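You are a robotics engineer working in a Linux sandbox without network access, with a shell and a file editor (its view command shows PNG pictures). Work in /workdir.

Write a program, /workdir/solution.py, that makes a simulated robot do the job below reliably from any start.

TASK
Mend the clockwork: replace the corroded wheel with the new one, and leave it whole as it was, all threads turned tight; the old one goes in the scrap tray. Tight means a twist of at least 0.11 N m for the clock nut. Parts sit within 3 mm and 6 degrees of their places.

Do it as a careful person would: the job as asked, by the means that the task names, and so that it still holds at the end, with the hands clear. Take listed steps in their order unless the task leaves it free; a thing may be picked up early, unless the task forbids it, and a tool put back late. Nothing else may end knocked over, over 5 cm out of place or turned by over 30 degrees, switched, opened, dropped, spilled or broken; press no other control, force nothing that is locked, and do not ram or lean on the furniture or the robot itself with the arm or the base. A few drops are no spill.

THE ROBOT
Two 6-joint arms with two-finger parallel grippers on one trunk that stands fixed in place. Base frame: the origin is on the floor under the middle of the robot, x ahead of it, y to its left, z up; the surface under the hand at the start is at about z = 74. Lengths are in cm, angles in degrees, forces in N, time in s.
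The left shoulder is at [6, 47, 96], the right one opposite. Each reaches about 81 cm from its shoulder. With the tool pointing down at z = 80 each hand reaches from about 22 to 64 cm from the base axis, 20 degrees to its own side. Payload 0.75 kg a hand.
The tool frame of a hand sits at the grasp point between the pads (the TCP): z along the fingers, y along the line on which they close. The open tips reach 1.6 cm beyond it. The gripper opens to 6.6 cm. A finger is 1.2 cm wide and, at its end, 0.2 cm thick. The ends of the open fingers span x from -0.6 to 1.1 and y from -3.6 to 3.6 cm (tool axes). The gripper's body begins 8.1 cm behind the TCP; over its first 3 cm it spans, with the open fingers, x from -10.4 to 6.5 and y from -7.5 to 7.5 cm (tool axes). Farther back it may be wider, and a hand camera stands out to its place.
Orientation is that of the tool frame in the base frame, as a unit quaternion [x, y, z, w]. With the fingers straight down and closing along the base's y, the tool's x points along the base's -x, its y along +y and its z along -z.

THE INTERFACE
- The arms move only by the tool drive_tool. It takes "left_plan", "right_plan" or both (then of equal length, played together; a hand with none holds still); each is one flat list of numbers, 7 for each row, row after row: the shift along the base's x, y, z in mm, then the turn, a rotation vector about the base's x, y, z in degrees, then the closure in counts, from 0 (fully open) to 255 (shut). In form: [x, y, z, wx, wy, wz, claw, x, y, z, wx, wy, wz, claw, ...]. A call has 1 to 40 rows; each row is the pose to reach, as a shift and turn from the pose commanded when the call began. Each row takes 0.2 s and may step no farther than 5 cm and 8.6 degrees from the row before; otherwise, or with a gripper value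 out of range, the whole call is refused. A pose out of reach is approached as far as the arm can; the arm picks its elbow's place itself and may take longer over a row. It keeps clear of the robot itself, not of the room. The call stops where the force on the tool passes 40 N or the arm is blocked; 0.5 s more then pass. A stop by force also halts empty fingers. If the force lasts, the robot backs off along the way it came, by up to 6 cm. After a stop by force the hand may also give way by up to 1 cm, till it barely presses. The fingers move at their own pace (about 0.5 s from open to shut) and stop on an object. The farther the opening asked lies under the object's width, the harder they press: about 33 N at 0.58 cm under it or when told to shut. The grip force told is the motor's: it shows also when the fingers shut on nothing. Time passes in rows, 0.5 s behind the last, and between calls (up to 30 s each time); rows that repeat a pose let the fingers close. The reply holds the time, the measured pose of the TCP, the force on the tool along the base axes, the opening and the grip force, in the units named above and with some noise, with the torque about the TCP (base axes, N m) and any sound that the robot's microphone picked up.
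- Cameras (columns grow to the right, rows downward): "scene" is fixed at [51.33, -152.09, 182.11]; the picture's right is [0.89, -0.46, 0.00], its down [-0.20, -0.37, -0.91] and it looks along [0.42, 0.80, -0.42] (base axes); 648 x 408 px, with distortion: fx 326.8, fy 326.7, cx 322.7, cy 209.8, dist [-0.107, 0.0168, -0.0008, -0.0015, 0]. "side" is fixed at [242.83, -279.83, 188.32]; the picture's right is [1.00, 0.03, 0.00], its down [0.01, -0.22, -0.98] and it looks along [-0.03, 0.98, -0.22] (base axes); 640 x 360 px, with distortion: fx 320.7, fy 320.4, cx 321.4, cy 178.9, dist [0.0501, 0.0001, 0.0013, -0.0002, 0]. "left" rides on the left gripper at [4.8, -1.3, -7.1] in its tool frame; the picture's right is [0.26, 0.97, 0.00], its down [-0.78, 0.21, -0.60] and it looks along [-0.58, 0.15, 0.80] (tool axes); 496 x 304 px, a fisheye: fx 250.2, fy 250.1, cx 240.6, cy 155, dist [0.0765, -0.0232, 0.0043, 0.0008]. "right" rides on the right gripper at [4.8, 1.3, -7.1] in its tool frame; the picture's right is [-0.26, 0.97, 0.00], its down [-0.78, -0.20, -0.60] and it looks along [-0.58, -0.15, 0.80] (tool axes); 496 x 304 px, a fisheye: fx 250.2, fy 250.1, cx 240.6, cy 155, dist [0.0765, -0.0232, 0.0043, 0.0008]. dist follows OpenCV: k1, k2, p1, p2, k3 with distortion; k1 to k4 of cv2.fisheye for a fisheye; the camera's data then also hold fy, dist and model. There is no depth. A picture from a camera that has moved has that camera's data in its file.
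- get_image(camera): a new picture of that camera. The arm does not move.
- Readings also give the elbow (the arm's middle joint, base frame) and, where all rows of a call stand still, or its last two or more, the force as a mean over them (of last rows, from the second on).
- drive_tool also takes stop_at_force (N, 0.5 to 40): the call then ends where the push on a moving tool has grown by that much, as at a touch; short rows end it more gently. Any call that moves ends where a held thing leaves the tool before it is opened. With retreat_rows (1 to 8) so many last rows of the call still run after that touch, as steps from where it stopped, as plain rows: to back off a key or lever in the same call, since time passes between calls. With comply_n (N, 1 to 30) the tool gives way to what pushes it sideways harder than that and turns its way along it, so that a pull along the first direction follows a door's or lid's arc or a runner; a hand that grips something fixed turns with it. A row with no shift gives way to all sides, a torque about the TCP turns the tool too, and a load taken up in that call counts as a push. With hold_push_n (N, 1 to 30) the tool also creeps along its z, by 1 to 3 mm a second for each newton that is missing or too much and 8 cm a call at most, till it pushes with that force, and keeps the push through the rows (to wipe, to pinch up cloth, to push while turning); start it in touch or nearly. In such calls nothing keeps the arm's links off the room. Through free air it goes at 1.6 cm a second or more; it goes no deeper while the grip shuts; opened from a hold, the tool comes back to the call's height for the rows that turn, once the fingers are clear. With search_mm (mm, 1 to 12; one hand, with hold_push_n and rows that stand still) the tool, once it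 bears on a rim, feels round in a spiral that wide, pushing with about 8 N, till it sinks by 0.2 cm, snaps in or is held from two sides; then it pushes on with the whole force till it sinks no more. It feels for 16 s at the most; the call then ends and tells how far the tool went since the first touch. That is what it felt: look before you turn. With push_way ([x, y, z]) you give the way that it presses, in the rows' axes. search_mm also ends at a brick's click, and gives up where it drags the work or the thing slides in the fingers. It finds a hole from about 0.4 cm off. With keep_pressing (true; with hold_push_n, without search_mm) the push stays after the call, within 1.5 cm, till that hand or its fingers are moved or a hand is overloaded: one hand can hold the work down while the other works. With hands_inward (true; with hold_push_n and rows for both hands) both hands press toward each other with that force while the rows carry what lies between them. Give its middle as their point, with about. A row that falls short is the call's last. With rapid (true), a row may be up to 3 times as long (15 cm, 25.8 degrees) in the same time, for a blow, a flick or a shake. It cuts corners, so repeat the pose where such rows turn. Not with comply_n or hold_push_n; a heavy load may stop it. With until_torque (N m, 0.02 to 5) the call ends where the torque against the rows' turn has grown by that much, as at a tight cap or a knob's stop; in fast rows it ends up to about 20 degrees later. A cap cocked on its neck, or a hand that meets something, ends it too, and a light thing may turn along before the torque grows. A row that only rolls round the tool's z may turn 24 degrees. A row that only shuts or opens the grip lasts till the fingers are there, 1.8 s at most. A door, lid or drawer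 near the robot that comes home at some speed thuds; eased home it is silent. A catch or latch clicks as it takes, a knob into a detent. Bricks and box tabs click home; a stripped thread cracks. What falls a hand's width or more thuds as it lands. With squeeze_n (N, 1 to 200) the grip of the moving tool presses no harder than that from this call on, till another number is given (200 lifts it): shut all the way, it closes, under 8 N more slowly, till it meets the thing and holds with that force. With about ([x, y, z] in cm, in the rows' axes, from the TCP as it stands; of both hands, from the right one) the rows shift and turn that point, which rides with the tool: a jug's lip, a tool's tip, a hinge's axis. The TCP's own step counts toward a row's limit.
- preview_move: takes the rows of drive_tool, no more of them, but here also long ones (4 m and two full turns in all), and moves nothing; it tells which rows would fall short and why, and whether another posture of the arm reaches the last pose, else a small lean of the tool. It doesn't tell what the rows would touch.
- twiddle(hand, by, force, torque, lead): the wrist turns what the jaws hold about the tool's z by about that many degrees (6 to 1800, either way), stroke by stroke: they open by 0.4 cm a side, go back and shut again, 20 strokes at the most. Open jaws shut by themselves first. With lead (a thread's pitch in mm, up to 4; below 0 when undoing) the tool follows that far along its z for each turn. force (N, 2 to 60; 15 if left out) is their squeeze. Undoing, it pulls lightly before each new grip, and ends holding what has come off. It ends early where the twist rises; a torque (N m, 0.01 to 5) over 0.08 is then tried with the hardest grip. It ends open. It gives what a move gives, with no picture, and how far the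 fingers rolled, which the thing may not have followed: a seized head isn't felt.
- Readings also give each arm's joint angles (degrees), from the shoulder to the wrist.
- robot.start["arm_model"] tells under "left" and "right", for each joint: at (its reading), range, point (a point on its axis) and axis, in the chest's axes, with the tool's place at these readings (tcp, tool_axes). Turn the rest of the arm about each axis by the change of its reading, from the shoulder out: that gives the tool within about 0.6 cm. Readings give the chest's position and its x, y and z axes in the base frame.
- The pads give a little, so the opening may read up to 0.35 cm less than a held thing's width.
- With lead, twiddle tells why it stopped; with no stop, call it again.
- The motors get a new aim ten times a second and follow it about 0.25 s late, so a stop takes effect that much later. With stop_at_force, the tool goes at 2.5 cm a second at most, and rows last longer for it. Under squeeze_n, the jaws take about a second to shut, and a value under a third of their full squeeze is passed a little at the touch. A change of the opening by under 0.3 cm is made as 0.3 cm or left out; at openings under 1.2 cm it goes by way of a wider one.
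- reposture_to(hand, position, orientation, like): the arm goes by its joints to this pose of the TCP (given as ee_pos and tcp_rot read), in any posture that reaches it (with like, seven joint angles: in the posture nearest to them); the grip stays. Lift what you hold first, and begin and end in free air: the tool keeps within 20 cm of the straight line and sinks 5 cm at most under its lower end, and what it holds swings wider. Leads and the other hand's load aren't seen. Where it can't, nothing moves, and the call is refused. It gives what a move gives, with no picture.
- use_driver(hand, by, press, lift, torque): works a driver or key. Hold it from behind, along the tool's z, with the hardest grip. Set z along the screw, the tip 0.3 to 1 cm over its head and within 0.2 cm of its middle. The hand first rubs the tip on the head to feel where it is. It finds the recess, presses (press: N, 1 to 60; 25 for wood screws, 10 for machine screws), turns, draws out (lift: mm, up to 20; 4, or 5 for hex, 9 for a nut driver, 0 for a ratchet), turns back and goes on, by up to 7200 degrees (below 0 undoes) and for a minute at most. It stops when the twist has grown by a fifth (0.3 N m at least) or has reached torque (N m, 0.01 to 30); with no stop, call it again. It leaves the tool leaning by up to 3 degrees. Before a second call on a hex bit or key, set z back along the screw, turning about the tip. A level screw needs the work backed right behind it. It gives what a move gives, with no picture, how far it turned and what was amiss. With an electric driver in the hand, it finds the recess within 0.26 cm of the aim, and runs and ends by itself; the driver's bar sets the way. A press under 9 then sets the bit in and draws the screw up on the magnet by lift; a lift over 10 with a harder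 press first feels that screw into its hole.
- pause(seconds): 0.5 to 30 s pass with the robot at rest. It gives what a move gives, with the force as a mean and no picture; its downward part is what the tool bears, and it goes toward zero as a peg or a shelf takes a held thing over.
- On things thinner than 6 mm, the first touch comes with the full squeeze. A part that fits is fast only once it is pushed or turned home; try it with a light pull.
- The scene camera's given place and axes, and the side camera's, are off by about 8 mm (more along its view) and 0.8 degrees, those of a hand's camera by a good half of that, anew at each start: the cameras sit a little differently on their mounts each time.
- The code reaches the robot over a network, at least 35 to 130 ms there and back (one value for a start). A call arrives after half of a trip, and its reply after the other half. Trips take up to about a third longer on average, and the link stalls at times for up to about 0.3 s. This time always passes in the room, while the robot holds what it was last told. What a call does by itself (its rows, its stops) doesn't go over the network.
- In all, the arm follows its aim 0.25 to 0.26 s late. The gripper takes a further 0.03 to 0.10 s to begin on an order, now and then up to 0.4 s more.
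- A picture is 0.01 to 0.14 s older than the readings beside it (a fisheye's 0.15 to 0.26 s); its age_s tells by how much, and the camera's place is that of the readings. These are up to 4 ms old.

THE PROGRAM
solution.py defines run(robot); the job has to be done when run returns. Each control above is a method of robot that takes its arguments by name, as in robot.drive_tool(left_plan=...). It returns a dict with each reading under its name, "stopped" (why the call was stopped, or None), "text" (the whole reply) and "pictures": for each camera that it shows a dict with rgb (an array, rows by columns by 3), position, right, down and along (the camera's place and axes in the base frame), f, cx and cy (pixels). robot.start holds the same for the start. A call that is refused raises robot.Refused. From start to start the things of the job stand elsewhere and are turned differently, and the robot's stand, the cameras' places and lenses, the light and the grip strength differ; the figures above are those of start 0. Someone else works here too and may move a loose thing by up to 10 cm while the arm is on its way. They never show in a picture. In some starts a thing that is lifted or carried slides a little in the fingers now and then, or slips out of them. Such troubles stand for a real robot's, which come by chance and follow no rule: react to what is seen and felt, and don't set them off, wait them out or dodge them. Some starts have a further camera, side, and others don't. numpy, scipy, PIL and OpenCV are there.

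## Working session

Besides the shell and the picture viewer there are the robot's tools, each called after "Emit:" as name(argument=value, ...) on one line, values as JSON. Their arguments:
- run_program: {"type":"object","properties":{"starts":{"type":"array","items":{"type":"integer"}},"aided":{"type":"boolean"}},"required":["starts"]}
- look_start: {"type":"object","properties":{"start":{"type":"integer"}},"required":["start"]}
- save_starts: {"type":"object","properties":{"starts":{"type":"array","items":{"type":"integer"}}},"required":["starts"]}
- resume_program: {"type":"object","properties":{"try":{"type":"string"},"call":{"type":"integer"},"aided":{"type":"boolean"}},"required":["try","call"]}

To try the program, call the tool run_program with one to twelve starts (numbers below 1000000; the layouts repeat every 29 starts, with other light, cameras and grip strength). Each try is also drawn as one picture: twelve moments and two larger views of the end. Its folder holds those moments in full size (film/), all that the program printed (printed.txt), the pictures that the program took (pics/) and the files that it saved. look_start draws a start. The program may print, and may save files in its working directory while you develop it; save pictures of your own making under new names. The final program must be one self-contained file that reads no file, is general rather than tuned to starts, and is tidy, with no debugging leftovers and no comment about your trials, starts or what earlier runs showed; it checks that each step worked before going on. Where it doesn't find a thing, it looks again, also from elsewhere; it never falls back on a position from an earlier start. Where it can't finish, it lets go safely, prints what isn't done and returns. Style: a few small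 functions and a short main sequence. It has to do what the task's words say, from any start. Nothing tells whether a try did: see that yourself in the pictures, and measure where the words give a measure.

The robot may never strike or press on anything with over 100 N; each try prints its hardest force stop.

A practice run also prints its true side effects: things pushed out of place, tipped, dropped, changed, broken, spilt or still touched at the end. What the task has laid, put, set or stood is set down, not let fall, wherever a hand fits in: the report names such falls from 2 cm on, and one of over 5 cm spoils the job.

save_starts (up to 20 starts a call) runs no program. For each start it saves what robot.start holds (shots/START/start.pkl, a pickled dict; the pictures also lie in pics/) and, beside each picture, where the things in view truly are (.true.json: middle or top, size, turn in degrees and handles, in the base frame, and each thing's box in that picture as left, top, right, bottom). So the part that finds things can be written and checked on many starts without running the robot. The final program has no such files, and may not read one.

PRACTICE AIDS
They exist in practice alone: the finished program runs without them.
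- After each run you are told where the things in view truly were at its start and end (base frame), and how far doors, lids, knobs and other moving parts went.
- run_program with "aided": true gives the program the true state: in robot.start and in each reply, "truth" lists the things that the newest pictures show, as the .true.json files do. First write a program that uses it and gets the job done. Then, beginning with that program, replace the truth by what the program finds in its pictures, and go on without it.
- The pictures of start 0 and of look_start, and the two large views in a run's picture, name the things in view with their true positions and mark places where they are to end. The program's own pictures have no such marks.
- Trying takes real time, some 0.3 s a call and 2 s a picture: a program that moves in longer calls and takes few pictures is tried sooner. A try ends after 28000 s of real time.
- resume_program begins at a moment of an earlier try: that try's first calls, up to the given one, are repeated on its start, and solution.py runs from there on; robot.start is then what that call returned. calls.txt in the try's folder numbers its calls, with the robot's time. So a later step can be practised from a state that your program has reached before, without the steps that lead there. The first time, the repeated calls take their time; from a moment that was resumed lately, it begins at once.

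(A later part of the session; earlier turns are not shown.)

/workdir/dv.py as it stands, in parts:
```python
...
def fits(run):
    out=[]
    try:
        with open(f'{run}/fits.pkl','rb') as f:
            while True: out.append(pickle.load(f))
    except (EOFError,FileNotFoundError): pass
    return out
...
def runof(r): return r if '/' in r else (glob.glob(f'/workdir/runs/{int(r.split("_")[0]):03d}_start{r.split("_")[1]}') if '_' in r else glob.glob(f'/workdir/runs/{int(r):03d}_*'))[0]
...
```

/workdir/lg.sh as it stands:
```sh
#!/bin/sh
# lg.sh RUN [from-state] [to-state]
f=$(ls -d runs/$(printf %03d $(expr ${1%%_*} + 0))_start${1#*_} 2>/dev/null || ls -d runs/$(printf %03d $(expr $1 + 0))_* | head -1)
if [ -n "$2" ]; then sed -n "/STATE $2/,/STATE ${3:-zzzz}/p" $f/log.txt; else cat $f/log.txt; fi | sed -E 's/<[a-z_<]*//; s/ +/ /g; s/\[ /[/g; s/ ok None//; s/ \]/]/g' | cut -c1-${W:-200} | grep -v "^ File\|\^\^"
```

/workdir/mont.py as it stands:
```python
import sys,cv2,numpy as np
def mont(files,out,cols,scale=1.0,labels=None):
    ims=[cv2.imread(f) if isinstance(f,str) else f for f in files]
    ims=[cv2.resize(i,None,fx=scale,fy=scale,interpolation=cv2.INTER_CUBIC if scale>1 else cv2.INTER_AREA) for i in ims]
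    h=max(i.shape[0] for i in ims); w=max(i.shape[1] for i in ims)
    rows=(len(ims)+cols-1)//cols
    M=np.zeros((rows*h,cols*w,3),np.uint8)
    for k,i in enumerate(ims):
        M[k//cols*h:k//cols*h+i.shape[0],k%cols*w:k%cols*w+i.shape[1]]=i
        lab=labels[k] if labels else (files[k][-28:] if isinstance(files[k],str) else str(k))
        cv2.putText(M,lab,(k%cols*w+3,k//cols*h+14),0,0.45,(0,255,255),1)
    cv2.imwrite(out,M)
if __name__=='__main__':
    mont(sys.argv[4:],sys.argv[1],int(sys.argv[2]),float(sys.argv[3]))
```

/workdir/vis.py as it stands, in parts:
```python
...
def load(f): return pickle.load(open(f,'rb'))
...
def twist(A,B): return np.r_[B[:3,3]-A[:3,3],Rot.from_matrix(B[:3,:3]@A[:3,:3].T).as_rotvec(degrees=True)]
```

```bash
cd /workdir && for s in 14 9; do echo "## $s"; W=150 ./lg.sh 44_$s | grep "STATE\|GAPS\|>>\|grip grab"; done
```

```text
## 14
=== STATE arms t=98.6 calls 69
=== STATE plan t=132.3 calls 94
 >> drive_tool right hand out of reach, approached as far as the arm can: row 17 (row 17: the arm is stretched; short by 0.2 cm and 3.0 degrees)
 grip grab 2.06 32.7 N at [41.43 -1.46 88.41] F [-2.7, -2.5, 0.1]
=== STATE off_clock_nut t=288.6 calls 188
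 grip grab 1.66 33.2 N at [41.48 -1.44 87.15] F [0.0, -1.2, 1.1]
=== STATE off_minute_hand t=334.8 calls 230
 grip grab 1.98 33.1 N at [41.54 -1.4 86.06] F [-0.1, -1.0, -0.3]
 >> drive_tool heard: pop
=== STATE off_hour_hand t=388.0 calls 280
 grip grab 2.96 32.6 N at [34.96 -0.5 83.66] F [-1.0, -2.1, 2.5]
=== STATE off_dial_ring t=431.9 calls 316
 grip grab 1.48 33.1 N at [41.45 -1.46 84.88] F [-5.5, -8.0, 0.1]
=== STATE off_hour_wheel t=488.4 calls 369
 grip grab 1.43 32.9 N at [38.21 1.46 82.9] F [-3.9, -5.2, -0.6]
=== STATE scrap t=548.7 calls 420
 grip grab 1.43 32.9 N at [51.02 20.5 76.54] F [-4.6, 2.9, 1.7]
GAPS [-0.08 -0.06 0.19]
=== STATE wheel t=606.6 calls 476
 grip grab 1.48 33.0 N at [33.59 -40.96 77.54] F [-0.6, -0.3, -0.2]
GAPS [-0.03 -0.07 -0.16]
=== STATE on_hour_wheel t=696.0 calls 569
 grip grab 2.93 32.7 N at [31.1 -34.91 75.4] F [-1.9, -1.4, 4.5]
GAPS [0.08 0.02 -0.11 0.08 0.01 -0.1 0.08 0.01 -0.09]
=== STATE on_dial_ring t=748.3 calls 616
 grip grab 1.94 32.5 N at [45.71 -36.14 75.85] F [3.7, 0.5, 2.0]
GAPS [0.13 0.06 0.68]
GAPS [0.22 0.07 0.66]
GAPS [0.01 0.24 0.94]
GAPS [0.16 0.02 0.95]
GAPS [0.06 0.21 0.93]
GAPS [0.12 0.04 1.01]
 >> drive_tool stopped in row 1 (right hand): the held thing left the tool; the commanded pose is now the measured one
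## 9
=== STATE arms t=96.8 calls 69
=== STATE plan t=129.2 calls 94
 >> drive_tool right hand out of reach, approached as far as the arm can: row 18 (row 18: the arm is stretched; short by 0.3 cm and 6.0 degrees)
 grip grab 2.08 25.9 N at [46.83 -7.81 88.7] F [5.1, 3.9, -0.6]
=== STATE off_clock_nut t=279.2 calls 189
 grip grab 1.66 26.2 N at [46.82 -7.95 86.99] F [5.0, 5.2, 1.9]
=== STATE off_minute_hand t=323.9 calls 228
 grip grab 1.99 25.9 N at [46.82 -7.96 85.79] F [6.6, 4.8, -1.3]
 >> drive_tool heard: pop
=== STATE off_hour_hand t=377.2 calls 277
 grip grab 2.95 25.5 N at [43.98 -2.01 83.75] F [0.3, 3.0, 0.5]
=== STATE off_dial_ring t=418.3 calls 313
 grip grab 1.48 26.3 N at [46.75 -7.92 84.78] F [-0.4, 0.4, 1.7]
=== STATE off_hour_wheel t=479.0 calls 374
 grip grab 1.44 26.1 N at [47.54 -3.8 83.05] F [7.1, 7.0, 2.5]
=== STATE scrap t=533.0 calls 421
 grip grab 1.44 26.4 N at [42.48 16.02 76.53] F [-1.6, 0.9, 1.3]
 grip grab 1.44 25.4 N at [34.02 4.69 76.32] F [-5.3, -9.2, 1.6]
GAPS [-0.17 -0.01 0.12]
=== STATE wheel t=633.1 calls 515
 grip grab 1.44 26.1 N at [33.56 -40.69 77.58] F [0.2, -0.2, -0.2]
GAPS [-0. 0.01 -0.04]
=== STATE on_hour_wheel t=692.9 calls 578
 grip grab 2.94 26.2 N at [31.15 -34.81 75.6] F [-2.6, -0.8, -0.6]
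GAPS [-0.1 0.11 -0.16 -0.12 0.07 -0.22 -0.08 0.07 -0.23]
=== STATE on_dial_ring t=741.2 calls 624
 grip grab 1.99 26.6 N at [34.08 -27.04 75.89] F [-1.8, -1.0, 1.6]
GAPS [0.08 0.19 0.79]
GAPS [0.09 0.07 0.72]
GAPS [-0.11 0.29 0.9]
GAPS [0. 0.12 0.13]
 >> drive_tool heard: snap
=== STATE on_hour_hand t=901.5 calls 824
 grip grab 1.98 25.8 N at [46.9 -7.97 85.98] F [-4.9, -4.2, 1.7]
 grip grab 1.98 26.3 N at [47. -8.14 85.97] F [2.1, 2.9, -0.3]
 >> drive_tool heard: pop
GAPS [-0.04 0.07 0.17]
 >> drive_tool heard: snap
 grip grab 1.96 25.7 N at [46.88 -8.07 86.06] F [4.6, 4.1, 0.0]
 >> drive_tool heard: pop
 grip grab 1.96 26.3 N at [46.84 -8.05 85.84] F [1.3, 1.0, 3.2]
GAPS [-0.07 0.13 0.16]
 >> drive_tool heard: snap
=== STATE set_hour t=1068.3 calls 1026
 grip grab 1.66 26.1 N at [30.12 -23.92 75.8] F [0.4, 0.8, 0.0]
GAPS [0. 0.08 0.05]
=== STATE on_minute_hand t=1117.1 calls 1071
 grip grab 2.02 26.0 N at [41.96 -27.88 75.91] F [-1.2, 0.2, 3.3]
GAPS [0.1 -0.03 -0.17]
=== STATE on_clock_nut t=1167.6 calls 1124
 >> drive_tool stopped in row 15 (right hand): the held thing left the tool; the commanded pose is now the measured one
=== STATE tight t=1280.7 calls 1191
=== STATE set_minute t=1307.9 calls 1214
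=== STATE rest t=1314.9 calls 1217
```

```bash
cd /workdir && W=330 ./lg.sh 44_9 on_dial_ring set_hour | grep -v "search se\|fit settle\|see_clock\|servo" ; W=200 ./lg.sh 44_9 on_clock_nut | grep -v "search se\|fit settle\|see_clock\|servo" | tail -16
```

```text
=== STATE on_dial_ring t=741.2 calls 624
 [56] search sight score 1.00 at [34.03 -27.01 73.97] yaw 30
 slide pick 4 calls left 0.00 err [-0.02 0.01 -0. -0.12 0.2 0.11] z/F 0.00/1 -0.14/2 -0.48/2 -0.59/1
 grip grab 1.99 26.6 N at [34.08 -27.04 75.89] F [-1.8, -1.0, 1.6]
 truth hour hand [35.9, -26.2, 79.1] yaw 29 tilt 1 z [78.5, 79.6]
 truth hour hand [47.9, -10.8, 89.6] yaw -55 tilt 1 z [89.0, 90.1]
 truth hour hand [48.1, -10.6, 89.2] yaw -55 tilt 0 z [88.7, 89.7]
 slide mount 16 calls left 1.08 err [-0.14 0.02 -1.08 -1.15 0.7 0.04] z/F 0.00/1 -0.40/0 -0.49/-0 -0.65/2 -0.77/-0 -1.09/1 -1.35/1 -1.40/0 -1.65/1 -1.81/1 -1.93/2 -2.14/0 -2.28/1 -2.45/2 -2.74/2 -2.78/8
 truth hour hand [48.1, -10.6, 85.5] yaw -55 tilt 1 z [85.0, 86.1]
GAPS [0.08 0.19 0.79]
 slide mount 23 calls left -0.23 err [-0.08 -0.21 -0.23 -0.15 -0.09 -0.09] z/F 0.00/8 -0.33/1 -0.41/0 -0.42/-1 -0.41/-3 -0.34/-6 -0.09/-5 -0.08/-5 0.19/-1 0.96/-1 1.02/-1 1.19/-2 1.29/-2 1.65/-1 2.09/-1 2.19/-1 2.22/-2 2.50/-2 2.65/-2 2.80/-2 3.25/-2 3.29/-3 3.67/-3
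 truth hour wheel [46.6, -8.8, 83.3] yaw -69 tilt 0 z [81.5, 85.1]
 truth hour hand [48.2, -10.4, 89.1] yaw -52 tilt 2 z [88.5, 89.7]
 truth hour hand [47.9, -10.7, 89.1] yaw -55 tilt 1 z [88.5, 89.7]
 slide mount 18 calls left 1.05 err [-0.18 0. -1.05 -2.56 1.4 0.25] z/F 0.00/-2 -0.65/1 -1.02/-0 -1.07/-0 -1.22/-0 -1.23/0 -1.24/0 -1.25/2 -1.67/1 -1.84/1 -1.83/2 -1.97/1 -2.31/1 -2.56/1 -2.78/2 -3.04/1 -3.12/4 -3.15/10
 truth hour hand [48.0, -10.7, 85.4] yaw -55 tilt 2 z [84.8, 86.0]
GAPS [0.09 0.07 0.72]
 slide mount 26 calls left -0.14 err [0.44 0.02 -0.14 -0.68 -0.19 -0.23] z/F 0.00/1 -0.03/-0 -0.02/-2 0.00/-5 0.01/-5 0.25/-6 0.26/-5 0.26/-2 0.50/-5 0.90/-3 0.91/-2 1.13/-2 1.29/-2 1.44/-2 1.55/-3 1.72/-2 1.83/-3 1.90/-4 2.31/-2 2.63/-2 2.75/-3 2.96/-2 3.16/-2 3.26/-3 3.58/-3 3.96/-2
 truth clock movement [46.6, -8.8, 80.8] yaw -56 tilt 0 z [74.0, 87.6]
 truth hour wheel [46.7, -8.8, 83.3] yaw -75 tilt 0 z [81.5, 85.1]
 truth hour hand [47.5, -10.8, 89.0] yaw -54 tilt 3 z [88.3, 89.7]
 truth hour hand [48.0, -10.6, 89.0] yaw -55 tilt 2 z [88.4, 89.6]
 slide mount 17 calls left 1.04 err [-0.09 -0.14 -1.04 -1.35 0.88 -0.24] z/F 0.00/1 -0.36/1 -0.36/-0 -0.49/0 -0.61/1 -0.87/0 -1.08/2 -1.15/1 -1.20/1 -1.44/2 -1.83/2 -1.87/1 -2.15/1 -2.36/1 -2.58/1 -2.80/6 -2.85/9
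 truth hour hand [48.1, -10.5, 85.6] yaw -55 tilt 2 z [85.0, 86.2]
GAPS [-0.11 0.29 0.9]
 slide mount 20 calls left -0.27 err [-0.04 0.06 -0.27 -0.17 -0.3 -0.2] z/F 0.00/-1 0.02/-1 0.40/-1 0.51/-0 0.50/-1 0.92/-1 1.41/-2 1.46/-1 1.63/-2 1.94/-1 1.99/-2 2.11/-3 2.25/-2 2.37/-2 2.54/-3 3.04/-2 3.31/-1 3.37/-3 3.44/-2 3.89/-2
 truth hour hand [48.1, -10.8, 89.3] yaw -55 tilt 3 z [88.7, 89.9]
 truth hour hand [48.0, -10.6, 88.9] yaw -55 tilt 3 z [88.3, 89.5]
 slide mount 23 calls left 0.53 err [-0.19 -0.06 -0.53 -0.65 1.6 0.73] z/F 0.00/-1 0.00/-1 -0.73/-0 -0.91/0 -1.18/0 -1.35/1 -1.52/0 -1.66/1 -2.16/0 -2.16/0 -2.49/0 -3.04/-1 -3.24/1 -3.27/3 -3.27/5 -3.29/6 -3.32/1 -3.34/2 -3.52/1 -3.86/2 -4.04/1 -4.09/4 -4.11/9
 truth hour wheel [46.7, -8.8, 83.3] yaw -76 tilt 0 z [81.5, 85.1]
 truth hour hand [48.0, -10.7, 84.8] yaw -55 tilt 0 z [84.3, 85.3]
GAPS [0. 0.12 0.13]
 >> drive_tool heard: snap
 slide mount 6 calls left 0.07 err [0.05 0.03 -0.07 -0.04 0.16 -0.] z/F 0.00/11 -0.23/11 -0.28/12 -0.28/12 -0.28/13 -0.32/15
=== STATE on_hour_hand t=901.5 calls 824
 truth clock movement [46.7, -8.8, 80.8] yaw -56 tilt 0 z [74.0, 87.6]
 truth hour wheel [46.7, -8.8, 83.3] yaw -75 tilt 0 z [81.5, 85.1]
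 truth hour hand [48.1, -10.6, 84.7] yaw -50 tilt 0 z [84.2, 85.2]
 [70] search hand_angle score 1.00 at [46.82 -7.93 84.22] yaw -50
 [70] fit hand_angle share 0.92 at [46.82 -7.93 84.22] yaw -49.6 tilt 0.1 moved [0. 0. -0. 0. 0. 0.29]
 slide lift_off 4 calls left -0.00 err [-0.1 -0.08 0. 0.17 -0.33 0.13] z/F 0.00/-1 -0.19/0 -0.49/0 -0.57/1
 grip grab 1.98 25.8 N at [46.9 -7.97 85.98] F [-4.9, -4.2, 1.7]
 slide lift_off 4 calls left 4.18 err [0. -0.02 4.18 0.46 -0.62 0.16] z/F 0.00/-2 0.01/-6 0.02/-8 0.03/-11
 slide lift_off 0 calls left 0.02 err [0. -0.02 -0.02 0.46 -0.62 0.16] z/F 
 truth clock movement [46.6, -8.8, 80.8] yaw -56 tilt 0 z [74.0, 87.6]
 slide lift_off 6 calls left -0.06 err [-0.09 0.13 0.06 0.36 -0.5 0.07] z/F 0.00/1 -0.49/-1 -0.62/0 -0.63/0 -0.89/0 -1.27/0
 grip grab 1.98 26.3 N at [47. -8.14 85.97] F [2.1, 2.9, -0.3]
 >> drive_tool heard: pop
 slide lift_off 20 calls left -0.09 err [-0.02 -0.01 -0.09 1.02 -1.04 0.07] z/F 0.00/-4 0.00/-7 0.01/-12 0.49/-3 0.87/-2 1.13/-2 1.13/-2 1.36/-2 1.95/-2 1.95/-1 1.91/-2 1.93/-2 2.18/-3 2.31/-3 2.63/-3 2.99/-4 3.19/-2 3.52/-2 3.71/-2 4.30/-3
 truth hour wheel [46.6, -8.8, 83.3] yaw -75 tilt 0 z [81.5, 85.1]
 truth hour hand [48.0, -10.5, 89.6] yaw -50 tilt 1 z [89.1, 90.1]
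 truth hour hand [47.8, -10.6, 89.2] yaw -55 tilt 1 z [88.6, 89.7]
 slide mount 20 calls left 0.57 err [-0.16 -0.01 -0.57 -0.79 1.32 0.26] z/F 0.00/2 -0.88/0 -1.18/-0 -1.29/2 -1.65/1 -1.81/1 -2.13/1 -2.27/-0 -2.28/1 -2.44/1 -2.73/1 -2.98/5 -2.98/7 -3.07/1 -3.26/1 -3.36/1 -3.68/1 -3.72/5 -3.73/4 -3.83/9
 truth hour hand [48.1, -10.6, 84.9] yaw -52 tilt 3 z [84.2, 85.6]
GAPS [-0.04 0.07 0.17]
 >> drive_tool heard: snap
 slide mount 6 calls left 0.02 err [-0. -0.01 -0.02 0. 0. -0.] z/F 0.00/9 0.00/10 -0.04/12 -0.09/13 -0.33/14 -0.38/15
 truth hour wheel [46.7, -8.8, 83.3] yaw -75 tilt 0 z [81.5, 85.1]
 truth hour hand [48.2, -10.5, 84.7] yaw -47 tilt 0 z [84.2, 85.2]
 [76] search hand_angle score 1.00 at [46.85 -7.91 84.17] yaw -46
 [76] fit hand_angle share 0.83 at [46.85 -7.91 84.17] yaw -45.4 tilt 0.1 moved [0. 0. -0. 0. 0. 0.98]
 slide lift_off 5 calls left 0.01 err [-0.05 0.1 -0.01 0.15 0.16 0.02] z/F 0.00/2 -0.43/-0 -0.47/0 -0.54/1 -0.61/0
 grip grab 1.96 25.7 N at [46.88 -8.07 86.06] F [4.6, 4.1, 0.0]
 slide lift_off 4 calls left 4.19 err [0. -0.03 4.19 0.35 -0.32 0.31] z/F 0.00/-0 0.00/-4 -0.01/-2 0.01/-10
 slide lift_off 0 calls left 0.01 err [0. -0.03 -0.01 0.35 -0.32 0.31] z/F 
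 >> drive_tool heard: pop
 truth hour wheel [46.6, -8.8, 83.3] yaw -73 tilt 0 z [81.5, 85.1]
 truth hour hand [48.2, -10.5, 84.8] yaw -49 tilt 0 z [84.3, 85.3]
 slide lift_off 5 calls left -0.22 err [0.1 0.07 0.22 0.07 -0.58 -0.37] z/F 0.00/1 0.00/0 -0.08/1 -0.52/1 -0.91/-0
 grip grab 1.96 26.3 N at [46.84 -8.05 85.84] F [1.3, 1.0, 3.2]
 slide lift_off 23 calls left -0.02 err [0.07 0.04 -0.02 1.18 -1.49 -0.09] z/F 0.00/-1 0.27/-0 0.29/-2 0.37/-2 0.61/-1 0.96/-1 1.14/-1 1.17/-0 1.18/-1 1.29/-2 1.52/-3 1.66/-2 1.81/-4 2.18/-2 2.31/-2 2.44/-2 2.71/-3 3.15/-2 3.40/-4 3.45/-2 3.77/-2 3.79/-2 3.96/-3
 truth hour wheel [46.6, -8.8, 83.3] yaw -74 tilt 0 z [81.5, 85.1]
 truth hour hand [48.2, -10.5, 89.6] yaw -46 tilt 1 z [89.0, 90.1]
 truth hour hand [48.0, -10.7, 89.3] yaw -55 tilt 0 z [88.8, 89.8]
 slide mount 24 calls left 0.33 err [-0.12 -0.05 -0.33 -2.12 2.15 -0.71] z/F 0.00/-1 -0.24/1 -0.37/1 -1.03/0 -1.07/-0 -1.18/1 -1.33/0 -1.51/1 -1.91/1 -1.95/1 -2.17/-1 -2.34/0 -2.38/1 -2.38/0 -2.63/2 -2.75/2 -3.03/2 -3.36/2 -3.40/3 -3.46/3 -3.93/1 -4.09/3 -4.11/5 -4.15/10
 truth hour hand [48.1, -10.6, 84.8] yaw -53 tilt 2 z [84.3, 85.3]
GAPS [-0.07 0.13 0.16]
 >> drive_tool heard: snap
 slide mount 5 calls left -0.04 err [0.05 -0.01 0.04 -0.2 0.12 0.] z/F 0.00/14 0.00/12 -0.07/14 -0.20/13 -0.34/15
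 truth hour wheel [46.7, -8.8, 83.3] yaw -74 tilt 0 z [81.5, 85.1]
 truth hour hand [48.1, -10.7, 84.7] yaw -53 tilt 0 z [84.2, 85.2]
 [82] search hand_angle score 1.00 at [46.83 -7.94 84.15] yaw -52
 [82] fit hand_angle share 0.83 at [46.83 -7.94 84.15] yaw -51.0 tilt 0.1 moved [0. 0. -0. 0.01 0. 1.41]
=== STATE set_hour t=1068.3 calls 1026
 roll -330 -> q6 -164.0 at [46.54 -7.39 88.41] F [-7.9, -6.7, -1.3] T [0.04, -0.06, -0.05] 3.4
 grip stroke 2.01 25.4 N at [46.88 -7.8 88.42] F [3.9, 3.5, 0.8]
 >> drive_tool stopped in row 15 (right hand): the held thing left the tool; the commanded pose is now the measured one
 roll 330 -> q6 121.2 at [45.81 -6.74 88.65] F [2.1, 1.7, 0.9] T [-0.02, 0.05, -0.05] 0.0
=== STATE tight t=1280.7 calls 1191
 truth minute hand [48.1, -11.8, 85.8] yaw -64 tilt 0 z [85.3, 86.3]
 truth clock nut [46.6, -8.8, 87.1] yaw 70 tilt 0 z [86.3, 87.8]
 [93] search hand_angle score 1.00 at [46.86 -7.9 85.26] yaw -63
 [93] fit hand_angle share 0.86 at [46.86 -7.9 85.26] yaw -62.2 tilt 0.2 moved [-0. 0. -0. 0.1 0.05 0.63]
 slide set_minute_hand 4 calls left -0.22 err [0.39 -0.64 -0.22 1.58 -2.32 -0.55] z/F 0.00/-1 0.17/-0 0.51/-1 0.88/-1
 truth minute hand [48.5, -11.5, 85.8] yaw -55 tilt 0 z [85.3, 86.3]
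 truth clock nut [46.6, -8.8, 87.1] yaw 78 tilt 0 z [86.3, 87.8]
 [94] search hand_angle score 1.00 at [46.8 -7.92 85.25] yaw -54
 [94] fit hand_angle share 0.79 at [46.8 -7.92 85.24] yaw -54.0 tilt 0.2 moved [-0. 0. -0. 0.09 0.07 -0.04]
=== STATE set_minute t=1307.9 calls 1214
=== STATE rest t=1314.9 calls 1217
```

```bash
cd /workdir && cat > t9.py <<'E'
from dv import *
for r in sys.argv[1:]:
    run=runof(r); F=fits(run); print('##',r)
    for f in sorted(glob.glob(run+'/snap_*.pkl')):
        d=pickle.load(open(f,'rb')); n=d['pic']['n']
        if d['load'] and d['load']!='dial ring' and ('mount' in d['tag'] or 'pick' in d['tag']):
            fs=[x for x in F if x[1]==n and 'settle' in x[0]]
            h=inv(d['tool'])@fs[-1][4]
            print(n,d['load'][:9],d['tag'].split('<')[-1][:8],'before',d['held'][:3,3],'fit',h[:3,3],twist(DOWN,h)[3:],'w',d['width'])
E
python3 t9.py 44_9 | head -50; python3 t9.py 44_14 | head -22; python3 dv.py 44_9 4 2.0 57 59 60 68 84 86 87 91 c
```

```text
## 44_9
40 new wheel carry before [-0.04 -0.01  2.34] fit [ 0.12 -0.03  2.2 ] [ 0.09  0.7  -0.1 ] w 1.44
42 new wheel fit_whee before [0.   0.02 2.38] fit [0.03 0.04 2.35] [-0.1   2.76  0.15] w 1.44
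43 new wheel mount before [0.03 0.04 2.35] fit [0.02 0.04 2.37] [-0.02  2.85  0.16] w 1.44
44 new wheel mount before [0.02 0.04 2.37] fit [0.02 0.03 2.37] [-0.15  2.67  0.04] w 1.44
45 new wheel mount before [0.02 0.03 2.37] fit [0.16 0.04 2.31] [-0.31  5.47  0.28] w 1.44
47 hour whee put_back before [-0.03 -0.    3.51] fit [-0.03  0.01  3.54] [-0.01  0.94 -0.08] w 1.44
48 hour whee mount before [-0.03  0.01  3.54] fit [-0.08 -0.04  3.59] [ 0.47  0.6  -0.29] w 1.44
49 hour whee mount before [-0.08 -0.04  3.59] fit [-0.11 -0.07  3.64] [ 0.8   0.68 -0.45] w 1.44
50 hour whee mount before [-0.11 -0.07  3.64] fit [0.12 0.01 3.46] [ 0.6   1.45 -0.47] w 1.44
57 hour hand put_back before [ 0.02 -0.    1.95] fit [0.02 0.01 1.91] [-0.16  0.05 -0.37] w 1.99
58 hour hand mount before [0.02 0.01 1.91] fit [-0.02  0.01  1.97] [-0.6  -0.59 -0.39] w 1.99
59 hour hand mount before [-0.02  0.01  1.97] fit [0.01 0.   1.94] [-0.75  0.37 -0.27] w 1.99
60 hour hand mount before [0.01 0.   1.94] fit [-0.03  0.    1.95] [-0.81 -1.47 -1.03] w 1.99
61 hour hand mount before [-0.03  0.    1.95] fit [-0.    0.01  1.94] [-0.96  0.75 -3.9 ] w 1.99
62 hour hand mount before [-0.    0.01  1.94] fit [0.01 0.01 1.95] [-1.12  1.69 -4.35] w 1.99
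63 hour hand mount before [0.01 0.01 1.95] fit [-0.01  0.02  1.94] [-0.8   0.77 -4.26] w 1.99
64 hour hand mount before [-0.01  0.02  1.94] fit [-0.03  0.01  2.02] [-1.22  2.4  -4.99] w 1.98
65 hour hand mount before [-0.03  0.01  2.02] fit [-0.01  0.01  1.99] [-1.53  2.73 -5.24] w 1.98
66 hour hand mount before [-0.01  0.01  1.99] fit [0.06 0.04 1.82] [-1.4   1.99 -4.92] w 1.98
67 hour hand mount before [0.06 0.04 1.82] fit [0.01 0.03 1.89] [-1.29  1.34 -5.17] w 1.98
68 hour hand mount before [0.01 0.03 1.89] fit [-0.01  0.01  1.93] [-1.43  1.6  -5.67] w 1.98
69 hour hand mount before [-0.01  0.01  1.93] fit [0.03 0.05 1.83] [-1.42  1.22 -6.06] w 1.98
73 hour hand mount before [0.16 0.02 1.89] fit [0.16 0.01 1.98] [-0.97 -0.01 -5.4 ] w 1.98
74 hour hand mount before [0.16 0.01 1.98] fit [0.15 0.04 2.  ] [-1.06  2.3  -3.85] w 1.98
75 hour hand mount before [0.15 0.04 2.  ] fit [0.23 0.05 1.77] [-0.87 -1.21 -6.56] w 1.98
79 hour hand mount before [-0.01  0.02  1.73] fit [-0.03  0.02  1.77] [-0.85 -0.54 -8.74] w 1.96
80 hour hand mount before [-0.03  0.02  1.77] fit [0.01 0.03 1.72] [-1.04  0.11 -8.67] w 1.96
81 hour hand mount before [0.01 0.03 1.72] fit [0.05 0.05 1.56] [ -1.12  -0.69 -10.22] w 1.96
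84 minute ha put_back before [ 0.02 -0.    1.96] fit [-0.03 -0.02  1.98] [ 0.16  0.01 -0.91] w 1.66
85 minute ha mount before [-0.03 -0.02  1.98] fit [-0.04 -0.01  1.97] [ 0.16  1.63 -4.12] w 1.66
86 minute ha mount before [-0.04 -0.01  1.97] fit [-0.08 -0.04  2.09] [ 0.12  0.95 -4.38] w 1.66
87 minute ha mount before [-0.08 -0.04  2.09] fit [0.04 0.04 1.81] [ 0.15  2.2  -3.96] w 1.66
89 clock nut put_back before [ 0.1  -0.02  1.99] fit [ 0.01 -0.02  2.  ] [ 0.68 -0.28  0.3 ] w 2.02
90 clock nut mount before [ 0.01 -0.02  2.  ] fit [0.1  0.01 2.15] [0.59 1.01 0.45] w 2.02
91 clock nut mount before [0.1  0.01 2.15] fit [ 0.05 -0.    2.21] [0.48 1.13 0.48] w 2.02
92 clock nut mount before [ 0.05 -0.    2.21] fit [-0.04 -0.05  2.31] [0.71 0.6  0.53] w 2.02
## 44_14
40 new wheel fit_whee before [-0.08  0.    2.37] fit [ 0.08 -0.05  2.33] [ 0.06 -0.49 -0.21] w 1.43
41 new wheel mount before [ 0.08 -0.05  2.33] fit [ 0.08 -0.05  2.35] [-0.24 -0.1  -0.14] w 1.43
42 new wheel mount before [ 0.08 -0.05  2.35] fit [ 0.08 -0.04  2.35] [-0.22  0.   -0.12] w 1.43
43 new wheel mount before [ 0.08 -0.04  2.35] fit [ 0.11 -0.04  2.31] [-0.04  1.33 -0.15] w 1.43
45 hour whee put_back before [ 0.06 -0.01  3.54] fit [0.06 0.05 3.58] [-0.18  0.76  0.05] w 1.48
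46 hour whee mount before [0.06 0.05 3.58] fit [ 0.02 -0.03  3.66] [0.44 0.74 0.1 ] w 1.48
47 hour whee mount before [ 0.02 -0.03  3.66] fit [ 0.06 -0.01  3.61] [ 0.38  0.86 -0.08] w 1.48
48 hour whee mount before [ 0.06 -0.01  3.61] fit [ 0.17 -0.05  3.67] [ 0.42  1.27 -0.14] w 1.48
55 hour hand put_back before [-0.25  0.02  1.85] fit [-0.3   0.04  1.93] [-0.55 -0.73  0.1 ] w 1.94
56 hour hand mount before [-0.3   0.04  1.93] fit [-0.33  0.04  1.97] [-0.51 -0.71 -0.31] w 1.94
57 hour hand mount before [-0.33  0.04  1.97] fit [-0.34  0.03  1.99] [-0.38 -0.66 -0.31] w 1.94
58 hour hand mount before [-0.34  0.03  1.99] fit [-0.38  0.01  2.05] [-0.41  1.23 -3.33] w 1.92
59 hour hand mount before [-0.34  0.03  1.99] fit [-0.73  0.01  2.16] [-0.41  2.01  2.23] w 1.74
60 hour hand mount before [-0.73  0.01  2.16] fit [-0.75  0.    2.22] [-0.36  5.89  0.54] w 1.74
61 hour hand mount before [-0.75  0.    2.22] fit [-0.76  0.    2.2 ] [0.01 9.31 1.19] w 1.73
62 hour hand mount before [-0.76  0.    2.2 ] fit [-0.64  0.02  2.03] [-0.1  11.22  0.08] w 1.73
63 hour hand mount before [-0.64  0.02  2.03] fit [-0.58  0.05  1.95] [-0.28 11.76  0.5 ] w 1.73
64 hour hand mount before [-0.58  0.05  1.95] fit [-0.6   0.03  1.99] [ 0.12 12.58  0.55] w 1.72
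65 hour hand mount before [-0.6   0.03  1.99] fit [-0.58  0.04  1.96] [-0.02 12.85  0.42] w 1.72
66 hour hand mount before [-0.58  0.04  1.96] fit [-0.58  0.04  1.95] [-0.01 12.3   0.63] w 1.72
67 hour hand mount before [-0.58  0.04  1.95] fit [-0.58  0.03  1.97] [ 0.09 13.34  0.7 ] w 1.72
```

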